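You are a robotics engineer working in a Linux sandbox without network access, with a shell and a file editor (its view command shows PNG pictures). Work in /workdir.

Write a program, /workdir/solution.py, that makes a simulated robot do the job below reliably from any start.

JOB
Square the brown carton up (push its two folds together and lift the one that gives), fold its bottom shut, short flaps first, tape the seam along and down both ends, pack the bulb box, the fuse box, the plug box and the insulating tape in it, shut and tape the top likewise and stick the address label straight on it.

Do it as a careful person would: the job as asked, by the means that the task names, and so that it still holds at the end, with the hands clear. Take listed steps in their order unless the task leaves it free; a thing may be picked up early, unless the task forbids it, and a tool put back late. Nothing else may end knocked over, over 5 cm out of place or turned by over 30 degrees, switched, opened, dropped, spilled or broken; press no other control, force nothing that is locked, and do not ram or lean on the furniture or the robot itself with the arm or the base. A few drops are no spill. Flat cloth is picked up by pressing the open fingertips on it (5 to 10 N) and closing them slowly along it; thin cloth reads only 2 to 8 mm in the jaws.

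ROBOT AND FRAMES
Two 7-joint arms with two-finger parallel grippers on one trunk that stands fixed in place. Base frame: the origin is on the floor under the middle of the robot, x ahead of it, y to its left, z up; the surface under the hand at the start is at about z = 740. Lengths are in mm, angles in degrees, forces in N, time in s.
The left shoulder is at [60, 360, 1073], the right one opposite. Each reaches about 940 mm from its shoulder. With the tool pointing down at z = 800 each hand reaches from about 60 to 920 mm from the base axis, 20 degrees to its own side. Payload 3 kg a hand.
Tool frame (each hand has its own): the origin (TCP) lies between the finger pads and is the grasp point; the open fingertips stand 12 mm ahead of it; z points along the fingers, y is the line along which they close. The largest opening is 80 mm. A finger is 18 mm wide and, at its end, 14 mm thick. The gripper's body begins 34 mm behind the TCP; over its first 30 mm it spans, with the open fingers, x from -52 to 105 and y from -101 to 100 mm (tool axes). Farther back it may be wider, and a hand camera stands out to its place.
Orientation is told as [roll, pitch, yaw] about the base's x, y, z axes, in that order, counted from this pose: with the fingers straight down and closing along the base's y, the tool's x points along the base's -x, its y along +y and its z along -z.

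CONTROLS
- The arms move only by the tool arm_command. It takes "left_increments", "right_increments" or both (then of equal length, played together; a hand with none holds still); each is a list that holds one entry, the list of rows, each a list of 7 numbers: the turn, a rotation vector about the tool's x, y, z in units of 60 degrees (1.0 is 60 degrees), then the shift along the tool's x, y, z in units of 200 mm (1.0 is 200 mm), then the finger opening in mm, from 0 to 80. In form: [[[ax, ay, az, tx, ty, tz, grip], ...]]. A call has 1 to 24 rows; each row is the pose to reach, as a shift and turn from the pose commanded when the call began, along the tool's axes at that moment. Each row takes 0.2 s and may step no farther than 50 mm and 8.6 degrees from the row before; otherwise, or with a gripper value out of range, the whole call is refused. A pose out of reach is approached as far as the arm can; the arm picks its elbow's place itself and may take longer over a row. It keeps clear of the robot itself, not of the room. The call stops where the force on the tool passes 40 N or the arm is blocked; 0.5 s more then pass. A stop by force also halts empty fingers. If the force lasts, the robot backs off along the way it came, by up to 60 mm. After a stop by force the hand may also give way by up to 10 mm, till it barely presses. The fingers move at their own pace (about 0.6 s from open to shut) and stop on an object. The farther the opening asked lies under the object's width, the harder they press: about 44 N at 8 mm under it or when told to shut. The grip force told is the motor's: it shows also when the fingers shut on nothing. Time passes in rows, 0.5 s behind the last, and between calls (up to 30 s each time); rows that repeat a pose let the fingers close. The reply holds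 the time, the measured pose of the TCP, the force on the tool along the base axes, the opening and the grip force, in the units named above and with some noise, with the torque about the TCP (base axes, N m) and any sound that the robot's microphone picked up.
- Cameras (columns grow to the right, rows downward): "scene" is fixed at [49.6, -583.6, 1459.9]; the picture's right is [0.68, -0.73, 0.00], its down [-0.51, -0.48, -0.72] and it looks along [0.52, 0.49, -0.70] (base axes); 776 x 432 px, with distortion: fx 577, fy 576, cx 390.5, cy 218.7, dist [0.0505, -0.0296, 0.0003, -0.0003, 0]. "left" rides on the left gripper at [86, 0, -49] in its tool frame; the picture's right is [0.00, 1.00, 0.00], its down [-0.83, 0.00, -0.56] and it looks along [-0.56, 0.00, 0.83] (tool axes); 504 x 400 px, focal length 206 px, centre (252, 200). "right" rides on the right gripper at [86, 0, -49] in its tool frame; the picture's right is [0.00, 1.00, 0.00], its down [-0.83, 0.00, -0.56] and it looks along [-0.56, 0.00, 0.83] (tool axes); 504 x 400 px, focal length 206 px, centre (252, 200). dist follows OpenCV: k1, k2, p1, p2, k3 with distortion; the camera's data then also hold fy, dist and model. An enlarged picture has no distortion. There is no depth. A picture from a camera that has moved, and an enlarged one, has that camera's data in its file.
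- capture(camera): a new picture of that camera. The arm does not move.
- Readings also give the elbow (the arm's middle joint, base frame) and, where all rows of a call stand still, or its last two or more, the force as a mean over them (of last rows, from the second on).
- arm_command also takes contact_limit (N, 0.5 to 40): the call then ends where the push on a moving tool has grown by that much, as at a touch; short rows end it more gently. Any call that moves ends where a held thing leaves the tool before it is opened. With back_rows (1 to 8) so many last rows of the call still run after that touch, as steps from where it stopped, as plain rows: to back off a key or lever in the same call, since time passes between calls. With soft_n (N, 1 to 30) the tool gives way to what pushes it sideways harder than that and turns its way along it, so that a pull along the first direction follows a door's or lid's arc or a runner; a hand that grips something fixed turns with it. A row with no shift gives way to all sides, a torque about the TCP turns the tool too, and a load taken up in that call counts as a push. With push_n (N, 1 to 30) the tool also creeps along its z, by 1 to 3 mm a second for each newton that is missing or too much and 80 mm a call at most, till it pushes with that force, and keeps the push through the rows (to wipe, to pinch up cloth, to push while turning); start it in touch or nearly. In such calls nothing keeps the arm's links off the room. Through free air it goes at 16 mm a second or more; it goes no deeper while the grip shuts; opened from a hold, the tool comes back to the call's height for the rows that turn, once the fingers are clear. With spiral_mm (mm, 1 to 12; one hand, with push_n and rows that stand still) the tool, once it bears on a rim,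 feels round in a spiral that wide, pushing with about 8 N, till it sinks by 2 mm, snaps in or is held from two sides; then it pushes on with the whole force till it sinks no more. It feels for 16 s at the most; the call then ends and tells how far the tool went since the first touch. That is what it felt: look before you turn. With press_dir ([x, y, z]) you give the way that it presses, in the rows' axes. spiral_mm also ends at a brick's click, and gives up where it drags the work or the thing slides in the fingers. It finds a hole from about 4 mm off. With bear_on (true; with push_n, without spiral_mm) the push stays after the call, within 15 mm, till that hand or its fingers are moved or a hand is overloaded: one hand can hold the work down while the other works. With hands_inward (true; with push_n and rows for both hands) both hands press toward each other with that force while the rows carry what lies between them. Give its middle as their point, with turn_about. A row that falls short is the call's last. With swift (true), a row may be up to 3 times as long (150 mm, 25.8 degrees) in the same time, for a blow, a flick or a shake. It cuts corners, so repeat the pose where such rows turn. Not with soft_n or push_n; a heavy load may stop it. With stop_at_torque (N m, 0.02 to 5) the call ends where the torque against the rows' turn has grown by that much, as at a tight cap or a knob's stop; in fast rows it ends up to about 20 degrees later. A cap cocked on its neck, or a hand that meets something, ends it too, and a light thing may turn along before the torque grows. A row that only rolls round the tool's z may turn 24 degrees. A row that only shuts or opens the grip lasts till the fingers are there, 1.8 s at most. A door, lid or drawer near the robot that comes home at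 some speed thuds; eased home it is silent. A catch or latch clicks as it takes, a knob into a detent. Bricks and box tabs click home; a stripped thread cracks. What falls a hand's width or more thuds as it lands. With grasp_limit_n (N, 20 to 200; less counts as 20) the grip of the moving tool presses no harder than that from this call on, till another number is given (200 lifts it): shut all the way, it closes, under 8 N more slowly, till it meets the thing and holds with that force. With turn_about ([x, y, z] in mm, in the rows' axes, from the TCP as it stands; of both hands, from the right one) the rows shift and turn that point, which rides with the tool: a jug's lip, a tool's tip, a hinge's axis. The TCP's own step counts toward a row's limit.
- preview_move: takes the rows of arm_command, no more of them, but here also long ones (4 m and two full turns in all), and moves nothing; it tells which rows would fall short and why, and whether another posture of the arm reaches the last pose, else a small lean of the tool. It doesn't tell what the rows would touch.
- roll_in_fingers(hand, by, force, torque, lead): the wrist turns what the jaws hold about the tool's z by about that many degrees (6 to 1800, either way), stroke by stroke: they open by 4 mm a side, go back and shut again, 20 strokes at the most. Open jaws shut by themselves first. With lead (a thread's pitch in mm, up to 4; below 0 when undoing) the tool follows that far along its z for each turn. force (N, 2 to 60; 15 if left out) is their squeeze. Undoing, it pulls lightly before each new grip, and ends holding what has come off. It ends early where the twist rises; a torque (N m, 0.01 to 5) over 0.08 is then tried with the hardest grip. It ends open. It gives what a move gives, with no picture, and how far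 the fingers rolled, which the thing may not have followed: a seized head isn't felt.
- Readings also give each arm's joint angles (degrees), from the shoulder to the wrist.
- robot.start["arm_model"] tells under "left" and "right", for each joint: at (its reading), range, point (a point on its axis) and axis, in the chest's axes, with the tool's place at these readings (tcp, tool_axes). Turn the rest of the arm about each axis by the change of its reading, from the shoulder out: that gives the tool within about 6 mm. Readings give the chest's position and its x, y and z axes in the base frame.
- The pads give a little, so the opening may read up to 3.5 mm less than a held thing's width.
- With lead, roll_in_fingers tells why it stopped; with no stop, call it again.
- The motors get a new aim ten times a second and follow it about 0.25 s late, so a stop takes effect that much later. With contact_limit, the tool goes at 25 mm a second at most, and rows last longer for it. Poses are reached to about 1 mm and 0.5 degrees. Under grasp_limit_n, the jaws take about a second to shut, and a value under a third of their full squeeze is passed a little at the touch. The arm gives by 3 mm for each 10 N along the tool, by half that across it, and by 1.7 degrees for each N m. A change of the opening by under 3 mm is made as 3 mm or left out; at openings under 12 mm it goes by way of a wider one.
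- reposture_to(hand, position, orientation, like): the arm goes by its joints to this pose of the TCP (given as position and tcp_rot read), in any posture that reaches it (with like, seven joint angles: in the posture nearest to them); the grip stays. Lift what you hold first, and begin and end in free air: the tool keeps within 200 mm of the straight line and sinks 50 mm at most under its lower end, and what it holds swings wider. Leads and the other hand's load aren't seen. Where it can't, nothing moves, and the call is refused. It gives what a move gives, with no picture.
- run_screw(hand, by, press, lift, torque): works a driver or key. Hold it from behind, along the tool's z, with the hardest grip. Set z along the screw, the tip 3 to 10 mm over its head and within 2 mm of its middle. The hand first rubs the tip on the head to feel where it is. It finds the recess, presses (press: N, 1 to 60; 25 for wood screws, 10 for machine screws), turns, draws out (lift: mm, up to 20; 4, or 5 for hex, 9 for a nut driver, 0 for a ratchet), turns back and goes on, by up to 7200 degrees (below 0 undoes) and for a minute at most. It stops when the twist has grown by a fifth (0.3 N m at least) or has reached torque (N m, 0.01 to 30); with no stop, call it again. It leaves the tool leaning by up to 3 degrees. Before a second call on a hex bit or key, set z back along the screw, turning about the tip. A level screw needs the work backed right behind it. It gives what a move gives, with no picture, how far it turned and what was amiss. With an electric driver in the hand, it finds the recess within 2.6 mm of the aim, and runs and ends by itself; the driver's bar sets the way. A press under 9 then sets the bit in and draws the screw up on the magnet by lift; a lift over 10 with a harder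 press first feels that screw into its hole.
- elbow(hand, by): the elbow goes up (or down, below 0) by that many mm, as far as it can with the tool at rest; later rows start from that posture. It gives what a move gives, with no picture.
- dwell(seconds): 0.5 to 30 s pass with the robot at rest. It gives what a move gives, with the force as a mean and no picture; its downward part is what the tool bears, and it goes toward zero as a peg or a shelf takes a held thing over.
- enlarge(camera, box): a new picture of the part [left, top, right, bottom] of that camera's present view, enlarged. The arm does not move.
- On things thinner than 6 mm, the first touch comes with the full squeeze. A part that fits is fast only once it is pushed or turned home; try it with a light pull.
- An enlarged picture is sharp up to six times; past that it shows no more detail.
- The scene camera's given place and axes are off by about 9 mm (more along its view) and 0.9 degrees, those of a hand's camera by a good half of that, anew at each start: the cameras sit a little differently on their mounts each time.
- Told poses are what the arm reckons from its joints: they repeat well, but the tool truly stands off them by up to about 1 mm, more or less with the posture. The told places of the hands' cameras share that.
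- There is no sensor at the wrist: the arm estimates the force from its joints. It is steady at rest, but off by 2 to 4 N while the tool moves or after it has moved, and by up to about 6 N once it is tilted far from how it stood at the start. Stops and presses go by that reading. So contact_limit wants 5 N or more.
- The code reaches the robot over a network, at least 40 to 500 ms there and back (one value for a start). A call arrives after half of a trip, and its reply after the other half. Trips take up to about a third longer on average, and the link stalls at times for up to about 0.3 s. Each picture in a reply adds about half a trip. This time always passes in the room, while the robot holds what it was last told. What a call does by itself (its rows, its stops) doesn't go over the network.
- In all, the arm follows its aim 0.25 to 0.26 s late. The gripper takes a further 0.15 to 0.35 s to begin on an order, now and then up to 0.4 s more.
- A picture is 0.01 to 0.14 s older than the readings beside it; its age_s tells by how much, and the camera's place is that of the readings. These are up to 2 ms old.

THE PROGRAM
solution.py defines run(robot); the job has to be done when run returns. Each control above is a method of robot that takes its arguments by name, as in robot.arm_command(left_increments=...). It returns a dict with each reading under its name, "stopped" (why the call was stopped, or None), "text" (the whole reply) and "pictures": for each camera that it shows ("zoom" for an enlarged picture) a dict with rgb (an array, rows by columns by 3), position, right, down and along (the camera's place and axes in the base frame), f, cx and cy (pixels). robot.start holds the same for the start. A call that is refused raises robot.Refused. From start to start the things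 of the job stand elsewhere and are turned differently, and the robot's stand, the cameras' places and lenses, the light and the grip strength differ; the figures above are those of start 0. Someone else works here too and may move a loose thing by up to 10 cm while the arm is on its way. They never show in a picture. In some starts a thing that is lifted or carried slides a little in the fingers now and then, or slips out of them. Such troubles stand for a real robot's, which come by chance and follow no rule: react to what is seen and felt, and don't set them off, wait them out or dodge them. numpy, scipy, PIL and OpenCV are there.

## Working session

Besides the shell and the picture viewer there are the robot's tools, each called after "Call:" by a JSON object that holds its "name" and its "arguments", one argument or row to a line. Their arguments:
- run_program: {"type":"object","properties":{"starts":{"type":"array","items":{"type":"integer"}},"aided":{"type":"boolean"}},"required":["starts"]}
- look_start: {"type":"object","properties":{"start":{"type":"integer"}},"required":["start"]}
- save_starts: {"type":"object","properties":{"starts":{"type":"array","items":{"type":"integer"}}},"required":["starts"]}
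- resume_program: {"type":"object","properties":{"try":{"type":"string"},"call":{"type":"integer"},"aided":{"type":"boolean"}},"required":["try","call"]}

Start 0 reads:
time: 0.0
left_position: [582.1, 257.3, 1042.2]
left_tcp_rot: [0.0, 0.0, 0.1]
left_force: [0.0, 0.0, 0.0]
left_torque: [0.0, 0.0, 0.0]
left_gripper_width: 80.1
left_grip_force: 0.1
left_joint angles: [7.8, -0.8, 3.4, 124.0, 0.1, 56.8, 11.2]
left_elbow: [136.0, 344.9, 1390.0]
right_position: [564.1, -277.4, 1032.7]
right_tcp_rot: [-0.2, 0.1, 0.1]
right_force: [0.0, 0.0, 0.0]
right_torque: [0.0, 0.0, 0.0]
right_gripper_width: 80.1
right_grip_force: 0.1
right_joint angles: [4.6, -3.7, 4.6, 128.9, 0.2, 55.0, 9.1]
right_elbow: [121.0, -348.1, 1394.1]
chest position: [-0.2, 0.0, 1073.1]
chest axes: [[1.0, 0.0004, 0.0], [-0.0004, 1.0, 0.0], [0.0, 0.0, 1.0]]
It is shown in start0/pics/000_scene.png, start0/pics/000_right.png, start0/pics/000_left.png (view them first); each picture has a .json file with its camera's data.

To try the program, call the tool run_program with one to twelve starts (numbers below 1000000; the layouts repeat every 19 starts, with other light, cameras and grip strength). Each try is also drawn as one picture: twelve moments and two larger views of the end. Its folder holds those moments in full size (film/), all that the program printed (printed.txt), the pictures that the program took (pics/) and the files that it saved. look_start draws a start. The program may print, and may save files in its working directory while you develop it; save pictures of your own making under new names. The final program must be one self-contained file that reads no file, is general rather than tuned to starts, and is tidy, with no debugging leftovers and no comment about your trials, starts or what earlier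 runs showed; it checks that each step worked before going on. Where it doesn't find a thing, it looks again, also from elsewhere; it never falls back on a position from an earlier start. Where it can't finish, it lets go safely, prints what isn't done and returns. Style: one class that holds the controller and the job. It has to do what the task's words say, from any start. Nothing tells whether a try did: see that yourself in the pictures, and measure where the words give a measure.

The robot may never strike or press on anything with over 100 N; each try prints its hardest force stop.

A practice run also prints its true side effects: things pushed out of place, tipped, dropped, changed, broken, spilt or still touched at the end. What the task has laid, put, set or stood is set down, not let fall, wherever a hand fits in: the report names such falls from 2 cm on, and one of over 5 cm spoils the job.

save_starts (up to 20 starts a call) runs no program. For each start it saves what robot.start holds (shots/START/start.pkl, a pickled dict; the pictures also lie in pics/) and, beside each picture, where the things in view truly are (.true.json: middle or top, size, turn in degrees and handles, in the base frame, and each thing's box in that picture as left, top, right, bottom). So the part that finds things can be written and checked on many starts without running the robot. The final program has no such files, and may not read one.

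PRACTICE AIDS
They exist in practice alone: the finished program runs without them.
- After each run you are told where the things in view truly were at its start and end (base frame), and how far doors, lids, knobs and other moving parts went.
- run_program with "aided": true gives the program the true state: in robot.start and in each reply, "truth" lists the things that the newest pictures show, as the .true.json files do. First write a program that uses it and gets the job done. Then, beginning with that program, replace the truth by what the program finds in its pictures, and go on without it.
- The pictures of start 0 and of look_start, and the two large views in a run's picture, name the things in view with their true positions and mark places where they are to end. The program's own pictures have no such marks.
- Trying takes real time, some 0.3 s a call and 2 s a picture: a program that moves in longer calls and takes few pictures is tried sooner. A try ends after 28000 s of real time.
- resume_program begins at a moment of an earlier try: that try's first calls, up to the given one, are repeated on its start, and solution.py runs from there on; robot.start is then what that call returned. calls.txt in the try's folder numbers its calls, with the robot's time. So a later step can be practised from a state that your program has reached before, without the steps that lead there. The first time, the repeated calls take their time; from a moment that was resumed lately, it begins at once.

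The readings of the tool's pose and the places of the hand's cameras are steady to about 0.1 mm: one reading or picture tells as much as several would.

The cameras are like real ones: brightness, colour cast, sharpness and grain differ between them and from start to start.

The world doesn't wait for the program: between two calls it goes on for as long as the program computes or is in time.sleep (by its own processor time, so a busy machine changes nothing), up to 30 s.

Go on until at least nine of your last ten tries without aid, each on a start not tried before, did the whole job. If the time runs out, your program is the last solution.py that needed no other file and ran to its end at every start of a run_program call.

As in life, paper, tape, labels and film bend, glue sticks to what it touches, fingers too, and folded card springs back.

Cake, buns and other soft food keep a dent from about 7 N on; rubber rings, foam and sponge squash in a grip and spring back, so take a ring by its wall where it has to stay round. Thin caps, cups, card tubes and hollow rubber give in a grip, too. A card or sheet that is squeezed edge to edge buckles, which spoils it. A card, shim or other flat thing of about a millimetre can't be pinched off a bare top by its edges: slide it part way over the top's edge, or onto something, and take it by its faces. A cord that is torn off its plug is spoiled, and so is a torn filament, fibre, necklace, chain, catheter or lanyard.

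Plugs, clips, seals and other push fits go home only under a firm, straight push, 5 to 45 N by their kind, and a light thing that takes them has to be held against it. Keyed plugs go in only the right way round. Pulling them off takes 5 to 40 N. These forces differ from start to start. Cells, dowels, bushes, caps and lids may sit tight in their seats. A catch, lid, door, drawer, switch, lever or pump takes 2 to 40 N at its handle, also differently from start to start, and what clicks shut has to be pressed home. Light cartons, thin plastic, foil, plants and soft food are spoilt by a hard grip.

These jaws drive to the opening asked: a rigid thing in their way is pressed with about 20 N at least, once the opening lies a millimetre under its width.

```bash
cd /workdir; ls -laR . | head -50; cat start0/pics/*.json; nproc; free -g; python3 -V
```

```text
.:
total 16
drwxr-xr-x  4 agent agent 4096 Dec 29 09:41 .
drwxr-xr-x 22 root  root  4096 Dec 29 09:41 ..
drwxr-xr-x  2 agent agent 4096 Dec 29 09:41 pics
drwxr-xr-x  3 agent agent 4096 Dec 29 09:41 start0

./pics:
total 8
drwxr-xr-x 2 agent agent 4096 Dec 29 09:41 .
drwxr-xr-x 4 agent agent 4096 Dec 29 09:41 ..

./start0:
total 12
drwxr-xr-x 3 agent agent 4096 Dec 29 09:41 .
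drwxr-xr-x 4 agent agent 4096 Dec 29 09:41 ..
drwxr-xr-x 2 agent agent 4096 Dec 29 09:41 pics

./start0/pics:
total 1068
drwxr-xr-x 2 agent agent   4096 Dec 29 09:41 .
drwxr-xr-x 3 agent agent   4096 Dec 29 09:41 ..
-rw-r--r-- 1 agent agent    191 Jan  1  1970 000_left.json
-rw-r--r-- 1 agent agent 273451 Jan  1  1970 000_left.png
-rw-r--r-- 1 agent agent    196 Jan  1  1970 000_right.json
-rw-r--r-- 1 agent agent 287631 Jan  1  1970 000_right.png
-rw-r--r-- 1 agent agent    274 Jan  1  1970 000_scene.json
-rw-r--r-- 1 agent agent 506081 Jan  1  1970 000_scene.png
{"position": [496.1, 257.6, 1090.5], "right": [-0.0022, 1.0, 0.0008], "down": [0.8265, 0.0014, 0.563], "along": [0.563, 0.0019, -0.8265], "f": 206.2, "cx": 252.0, "cy": 200.0, "age_s": 0.084}{"position": [477.6, -277.6, 1081.7], "right": [-0.0011, 1.0, -0.0022], "down": [0.8276, 0.0022, 0.5612], "along": [0.5612, -0.0012, -0.8277], "f": 206.2, "cx": 252.0, "cy": 200.0, "age_s": 0.085}{"position": [49.6, -583.6, 1459.9], "right": [0.6805, -0.7327, 0.0], "down": [-0.5118, -0.4753, -0.7156], "along": [0.5244, 0.487, -0.6985], "f": 577.0, "cx": 390.5, "cy": 218.7, "fy": 576.0, "dist": [0.0505, -0.0296, 0.0003, -0.0003, 0], "model": "radial", "age_s": 0.069}2
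               total        used        free      shared  buff/cache   available
Mem:               3           0           3           0           0           3
Swap:              0           0           0
Python 3.13.15
```

View /workdir/start0/pics/000_scene.png

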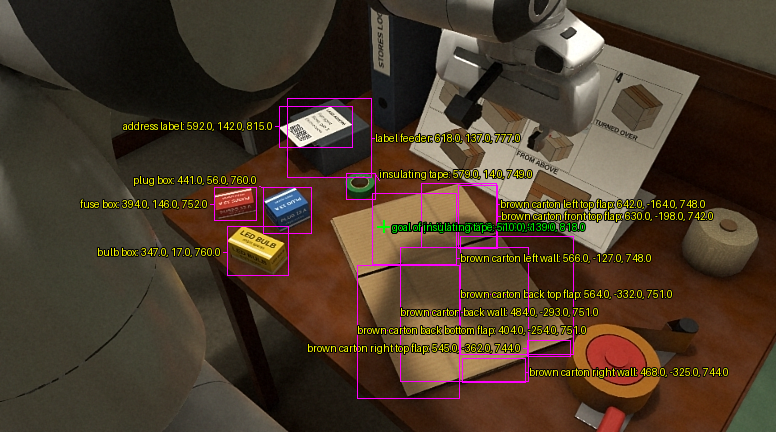

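View /workdir/start0/pics/000_right.png

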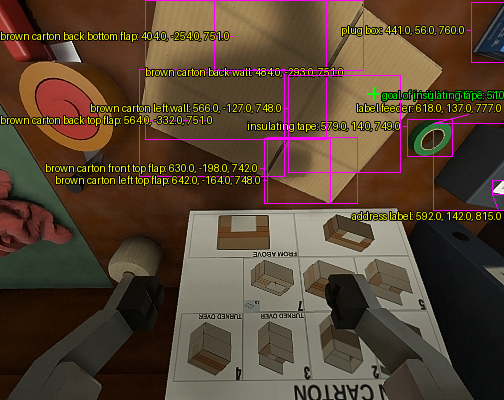

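View /workdir/start0/pics/000_left.png

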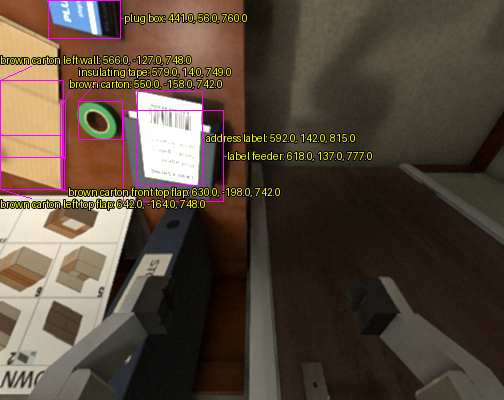

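Call:
{"name": "save_starts", "arguments": {
  "starts": [0,1,2,3,4,5,6,7,8,9,10,11,12,13,14,15,16,17,18]
}}

```text
shots/0: start.pkl, pics/000_scene.true.json, pics/000_right.true.json, pics/000_left.true.json
shots/1: start.pkl, pics/000_scene.true.json, pics/000_right.true.json, pics/000_left.true.json
shots/2: start.pkl, pics/000_scene.true.json, pics/000_right.true.json, pics/000_left.true.json
shots/3: start.pkl, pics/000_scene.true.json, pics/000_right.true.json, pics/000_left.true.json
shots/4: start.pkl, pics/000_scene.true.json, pics/000_right.true.json, pics/000_left.true.json
shots/5: start.pkl, pics/000_scene.true.json, pics/000_right.true.json, pics/000_left.true.json
shots/6: start.pkl, pics/000_scene.true.json, pics/000_right.true.json, pics/000_left.true.json
shots/7: start.pkl, pics/000_scene.true.json, pics/000_right.true.json, pics/000_left.true.json
shots/8: start.pkl, pics/000_scene.true.json, pics/000_right.true.json, pics/000_left.true.json
shots/9: start.pkl, pics/000_scene.true.json, pics/000_right.true.json, pics/000_left.true.json
shots/10: start.pkl, pics/000_scene.true.json, pics/000_right.true.json, pics/000_left.true.json
shots/11: start.pkl, pics/000_scene.true.json, pics/000_right.true.json, pics/000_left.true.json
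shots/12: start.pkl, pics/000_scene.true.json, pics/000_right.true.json, pics/000_left.true.json
shots/13: start.pkl, pics/000_scene.true.json, pics/000_right.true.json, pics/000_left.true.json
shots/14: start.pkl, pics/000_scene.true.json, pics/000_right.true.json, pics/000_left.true.json
shots/15: start.pkl, pics/000_scene.true.json, pics/000_right.true.json, pics/000_left.true.json
shots/16: start.pkl, pics/000_scene.true.json, pics/000_right.true.json, pics/000_left.true.json
shots/17: start.pkl, pics/000_scene.true.json, pics/000_right.true.json, pics/000_left.true.json
shots/18: start.pkl, pics/000_scene.true.json, pics/000_right.true.json, pics/000_left.true.json
```

```bash
cd /workdir; ls -R shots | head -40; pip list 2>/dev/null
```

```text
shots:
0
1
10
11
12
13
14
15
16
17
18
2
3
4
5
6
7
8
9

shots/0:
pics
start.pkl

shots/0/pics:
000_left.json
000_left.png
000_left.true.json
000_right.json
000_right.png
000_right.true.json
000_scene.json
000_scene.png
000_scene.true.json

shots/1:
pics
start.pkl
```

```bash
cd /workdir; cat shots/0/pics/000_scene.true.json; echo; python3 -c "
import pickle
d=pickle.load(open('shots/0/start.pkl','rb'))
for k,v in d.items():
    if k=='pictures':
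        for c,p in v.items(): print(c,{a:(b if a!='rgb' else b.shape) for a,b in p.items()})
    else: print(k,':',v)
"; python3 -c "
import numpy, scipy, cv2, PIL
print(numpy.__version__, scipy.__version__, cv2.__version__, PIL.__version__)
import importlib
for m in ['mujoco','matplotlib','sklearn','torch','skimage']:
    try: importlib.import_module(m); print(m,'ok')
    except Exception as e: print(m,e)
"
```

```text
{"time_s": 0.0, "things": [{"name": "brown carton", "centre": [550.0, -158.0, 742.0], "size": [220.0, 101.0, 4.0], "yaw": -116.0, "tilt": 0, "foot_top_z": [740.0, 743.0]}, {"name": "bulb box", "centre": [347.0, 17.0, 760.0], "size": [85.0, 40.0, 40.0], "yaw": -76.0, "tilt": 0, "foot_top_z": [740.0, 780.0], "box": [227, 226, 288, 275]}, {"name": "brown carton inside", "top": [510.0, -139.0, 818.0], "size": [208.0, 138.0], "yaw": -116.0}, {"name": "fuse box", "centre": [394.0, 146.0, 752.0], "size": [66.0, 42.0, 24.0], "yaw": 150.0, "tilt": 0, "foot_top_z": [740.0, 764.0], "box": [214, 187, 256, 220]}, {"name": "plug box", "centre": [441.0, 56.0, 760.0], "size": [60.0, 52.0, 40.0], "yaw": 168.0, "tilt": 0, "foot_top_z": [740.0, 780.0], "box": [263, 187, 311, 233]}, {"name": "insulating tape", "centre": [579.0, 14.0, 749.0], "size": [54.0, 53.0, 19.0], "yaw": 107.0, "tilt": 0, "foot_top_z": [740.0, 759.0], "box": [346, 173, 375, 199]}, {"name": "address label", "centre": [592.0, 142.0, 815.0], "size": [76.0, 114.0, 0.0], "yaw": -101.0, "tilt": 0, "foot_top_z": [814.0, 816.0], "box": [279, 106, 352, 147]}, {"name": "brown carton back top flap", "centre": [564.0, -332.0, 751.0], "handles": [[590.0, -345.0, 751.0]], "moves": "turns", "axis": [0.44, 0.9, 0.0], "pivot": [529.0, -315.0, 751.0], "now": 0.0, "shut_open": [90.0, 0.0], "box": [460, 236, 573, 354]}, {"name":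 "label feeder", "centre": [618.0, 137.0, 777.0], "size": [120.0, 118.0, 75.0], "yaw": -101.0, "tilt": 0, "foot_top_z": [740.0, 815.0], "box": [287, 98, 371, 177]}, {"name": "brown carton back wall", "centre": [484.0, -293.0, 751.0], "moves": "turns", "axis": [-0.9, 0.44, 0.0], "pivot": [435.0, -392.0, 749.0], "now": 178.0, "shut_open": [90.0, 0.0], "box": [400, 247, 528, 381]}, {"name": "brown carton right top flap", "centre": [545.0, -362.0, 744.0], "handles": [[571.0, -375.0, 744.0]], "moves": "turns", "axis": [-0.44, -0.9, 0.03], "pivot": [510.0, -345.0, 744.0], "now": -0.0, "shut_open": [90.0, 0.0], "box": [527, 340, 570, 356]}, {"name": "brown carton right wall", "centre": [468.0, -325.0, 744.0], "moves": "turns", "axis": [-0.9, 0.44, 0.0], "pivot": [501.0, -257.0, 743.0], "now": 2.0, "shut_open": [90.0, 0.0], "box": [462, 358, 525, 382]}, {"name": "brown carton front top flap", "centre": [630.0, -198.0, 742.0], "handles": [[656.0, -211.0, 742.0]], "moves": "turns", "axis": [-0.44, -0.9, 0.0], "pivot": [595.0, -181.0, 742.0], "now": 0.0, "shut_open": [90.0, 0.0], "box": [458, 185, 497, 248]}, {"name": "brown carton left top flap", "centre": [642.0, -164.0, 748.0], "handles": [[668.0, -178.0, 748.0]], "moves": "turns", "axis": [0.44, 0.9, -0.03], "pivot": [607.0, -148.0, 748.0], "now": 0.0, "shut_open": [90.0, 0.0], "box": [421, 183, 496, 247]}, {"name": "brown carton left wall", "centre": [566.0, -127.0, 748.0], "moves": "turns", "axis": [-0.9, 0.44, 0.0], "pivot": [532.0, -194.0, 749.0], "now": 2.0, "shut_open": [90.0, 0.0], "box": [372, 193, 456, 264]}, {"name": "brown carton back bottom flap", "centre": [404.0, -254.0, 751.0], "handles": [[362.0, -273.0, 751.0]], "moves": "turns", "axis": [-0.44, -0.9, 0.0], "pivot": [438.0, -271.0, 751.0], "now": 0.0, "shut_open":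 [90.0, 0.0], "box": [357, 265, 459, 398]}]}
stopped : None
text : time: 0.0
left_position: [582.1, 257.3, 1042.2]
left_tcp_rot: [0.0, 0.0, 0.1]
left_force: [0.0, 0.0, 0.0]
left_torque: [0.0, 0.0, 0.0]
left_gripper_width: 80.1
left_grip_force: 0.1
left_joint angles: [7.8, -0.8, 3.4, 124.0, 0.1, 56.8, 11.2]
left_elbow: [136.0, 344.9, 1390.0]
right_position: [564.1, -277.4, 1032.7]
right_tcp_rot: [-0.2, 0.1, 0.1]
right_force: [0.0, 0.0, 0.0]
right_torque: [0.0, 0.0, 0.0]
right_gripper_width: 80.1
right_grip_force: 0.1
right_joint angles: [4.6, -3.7, 4.6, 128.9, 0.2, 55.0, 9.1]
right_elbow: [121.0, -348.1, 1394.1]
chest position: [-0.2, 0.0, 1073.1]
chest axes: [[1.0, 0.0004, 0.0], [-0.0004, 1.0, 0.0], [0.0, 0.0, 1.0]]
time : 0.0
left_position : [582.1, 257.3, 1042.2]
left_tcp_rot : [0.0, 0.0, 0.1]
left_force : [0.0, 0.0, 0.0]
left_torque : [0.0, 0.0, 0.0]
left_gripper_width : 80.1
left_grip_force : 0.1
left_joint angles : [7.8, -0.8, 3.4, 124.0, 0.1, 56.8, 11.2]
left_elbow : [136.0, 344.9, 1390.0]
right_position : [564.1, -277.4, 1032.7]
right_tcp_rot : [-0.2, 0.1, 0.1]
right_force : [0.0, 0.0, 0.0]
right_torque : [0.0, 0.0, 0.0]
right_gripper_width : 80.1
right_grip_force : 0.1
right_joint angles : [4.6, -3.7, 4.6, 128.9, 0.2, 55.0, 9.1]
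right_elbow : [121.0, -348.1, 1394.1]
chest position : [-0.2, 0.0, 1073.1]
chest axes : [[1.0, 0.0004, 0.0], [-0.0004, 1.0, 0.0], [0.0, 0.0, 1.0]]
scene {'position': array([  49.6, -583.6, 1459.9]), 'right': array([ 0.6805, -0.7327,  0.    ]), 'down': array([-0.5118, -0.4753, -0.7156]), 'along': array([ 0.5244,  0.487 , -0.6985]), 'f': 577.0, 'cx': 390.5, 'cy': 218.7, 'fy': 576.0, 'dist': array([ 0.0505, -0.0296,  0.0003, -0.0003,  0.    ]), 'model': 'radial', 'age_s': 0.069, 'rgb': (432, 776, 3)}
right {'position': array([ 477.6, -277.6, 1081.7]), 'right': array([-0.0011,  1.    , -0.0022]), 'down': array([0.8276, 0.0022, 0.5612]), 'along': array([ 0.5612, -0.0012, -0.8277]), 'f': 206.2, 'cx': 252.0, 'cy': 200.0, 'age_s': 0.085, 'rgb': (400, 504, 3)}
left {'position': array([ 496.1,  257.6, 1090.5]), 'right': array([-2.2e-03,  1.0e+00,  8.0e-04]), 'down': array([0.8265, 0.0014, 0.563 ]), 'along': array([ 0.563 ,  0.0019, -0.8265]), 'f': 206.2, 'cx': 252.0, 'cy': 200.0, 'age_s': 0.084, 'rgb': (400, 504, 3)}
arm_model : {'left': {'at': [7.75, -0.85, 3.38, 124.03, 0.07, 56.8, 11.16], 'range': [[-164.0, 164.0], [-99.0, 99.0], [-164.0, 164.0], [6.0, 174.0], [-164.0, 164.0], [-33.0, 179.0], [-209.0, 119.0]], 'point': [[60.0, 360.0, 0.0], [60.0, 360.0, 0.0], [55.4, 360.6, 316.0], [136.3, 344.7, 317.2], [496.0, 274.0, 176.1], [496.0, 274.0, 176.1], [582.3, 257.1, 69.1]], 'axis': [[0.0, 0.0, -1.0], [0.1349, 0.9909, 0.0], [0.0147, -0.002, -0.9999], [0.1931, 0.9812, 0.0009], [-0.8213, 0.1611, 0.5473], [0.1924, 0.9813, -0.0001], [-0.0002, 0.0002, 1.0]], 'slides': [False, False, False, False, False, False, False], 'tcp': [582.3, 257.1, -30.9], 'tool_axes': [[-1.0, -0.0012, -0.0002], [-0.0012, 1.0, -0.0002], [0.0002, -0.0002, -1.0]]}, 'right': {'at': [4.62, -3.74, 4.65, 128.88, 0.17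, 54.98, 9.13], 'range': [[-164.0, 164.0], [-99.0, 99.0], [-164.0, 164.0], [6.0, 174.0], [-164.0, 164.0], [-33.0, 179.0], [-209.0, 119.0]], 'point': [[60.0, -360.0, 0.0], [60.0, -360.0, 0.0], [39.5, -361.7, 315.3], [120.7, -348.4, 320.7], [477.6, -291.1, 167.0], [477.6, -291.1, 167.0], [564.3, -277.4, 59.8]], 'axis': [[0.0, 0.0, 1.0], [-0.0805, 0.9968, 0.0], [-0.0649, -0.0052, 0.9979], [-0.1608, 0.987, -0.0053], [0.8075, 0.1285, -0.5758], [-0.1591, 0.9873, -0.0028], [-0.0018, -0.0031, -1.0]], 'slides': [False, False, False, False, False, False, False], 'tcp': [564.1, -277.7, -40.2], 'tool_axes': [[-1.0, -0.0005, 0.0018], [-0.0005, 1.0, -0.0031], [-0.0018, -0.0031, -1.0]]}}
2.3.5 1.16.1 4.12.0 12.3.0
mujoco ok
matplotlib No module named 'matplotlib'
sklearn No module named 'sklearn'
torch No module named 'torch'
skimage No module named 'skimage'
```

```bash
cd /workdir; mkdir -p v; cat > montage.py <<'E'
import sys
from PIL import Image, ImageDraw
def montage(files,out,cols=2,scale=1.0,labels=None):
    ims=[Image.open(f).convert('RGB') if isinstance(f,str) else Image.fromarray(f) for f in files]
    w=int(max(i.width for i in ims)*scale); h=int(max(i.height for i in ims)*scale)
    rows=(len(ims)+cols-1)//cols
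    M=Image.new('RGB',(w*cols,h*rows))
    for k,i in enumerate(ims):
        i=i.resize((int(i.width*scale),int(i.height*scale)),Image.LANCZOS)
        d=ImageDraw.Draw(i); t=labels[k] if labels else (files[k][-32:] if isinstance(files[k],str) else str(k))
        d.rectangle([0,0,6*len(t)+4,12],fill=(0,0,0)); d.text((2,0),t,fill=(255,255,0))
        M.paste(i,((k%cols)*w,(k//cols)*h))
    M.save(out)
if __name__=='__main__':
    montage(sys.argv[4:],sys.argv[1],int(sys.argv[2]),float(sys.argv[3]))
E
python3 montage.py v/a.png 2 1 shots/{0,1,2,3,4,5}/pics/000_scene.png; python3 montage.py v/b.png 2 1 shots/{6,7,8,9,10,11}/pics/000_scene.png; python3 montage.py v/c.png 2 1 shots/{12,13,14,15,16,17,18}/pics/000_scene.png
```

```text
(no output)
```

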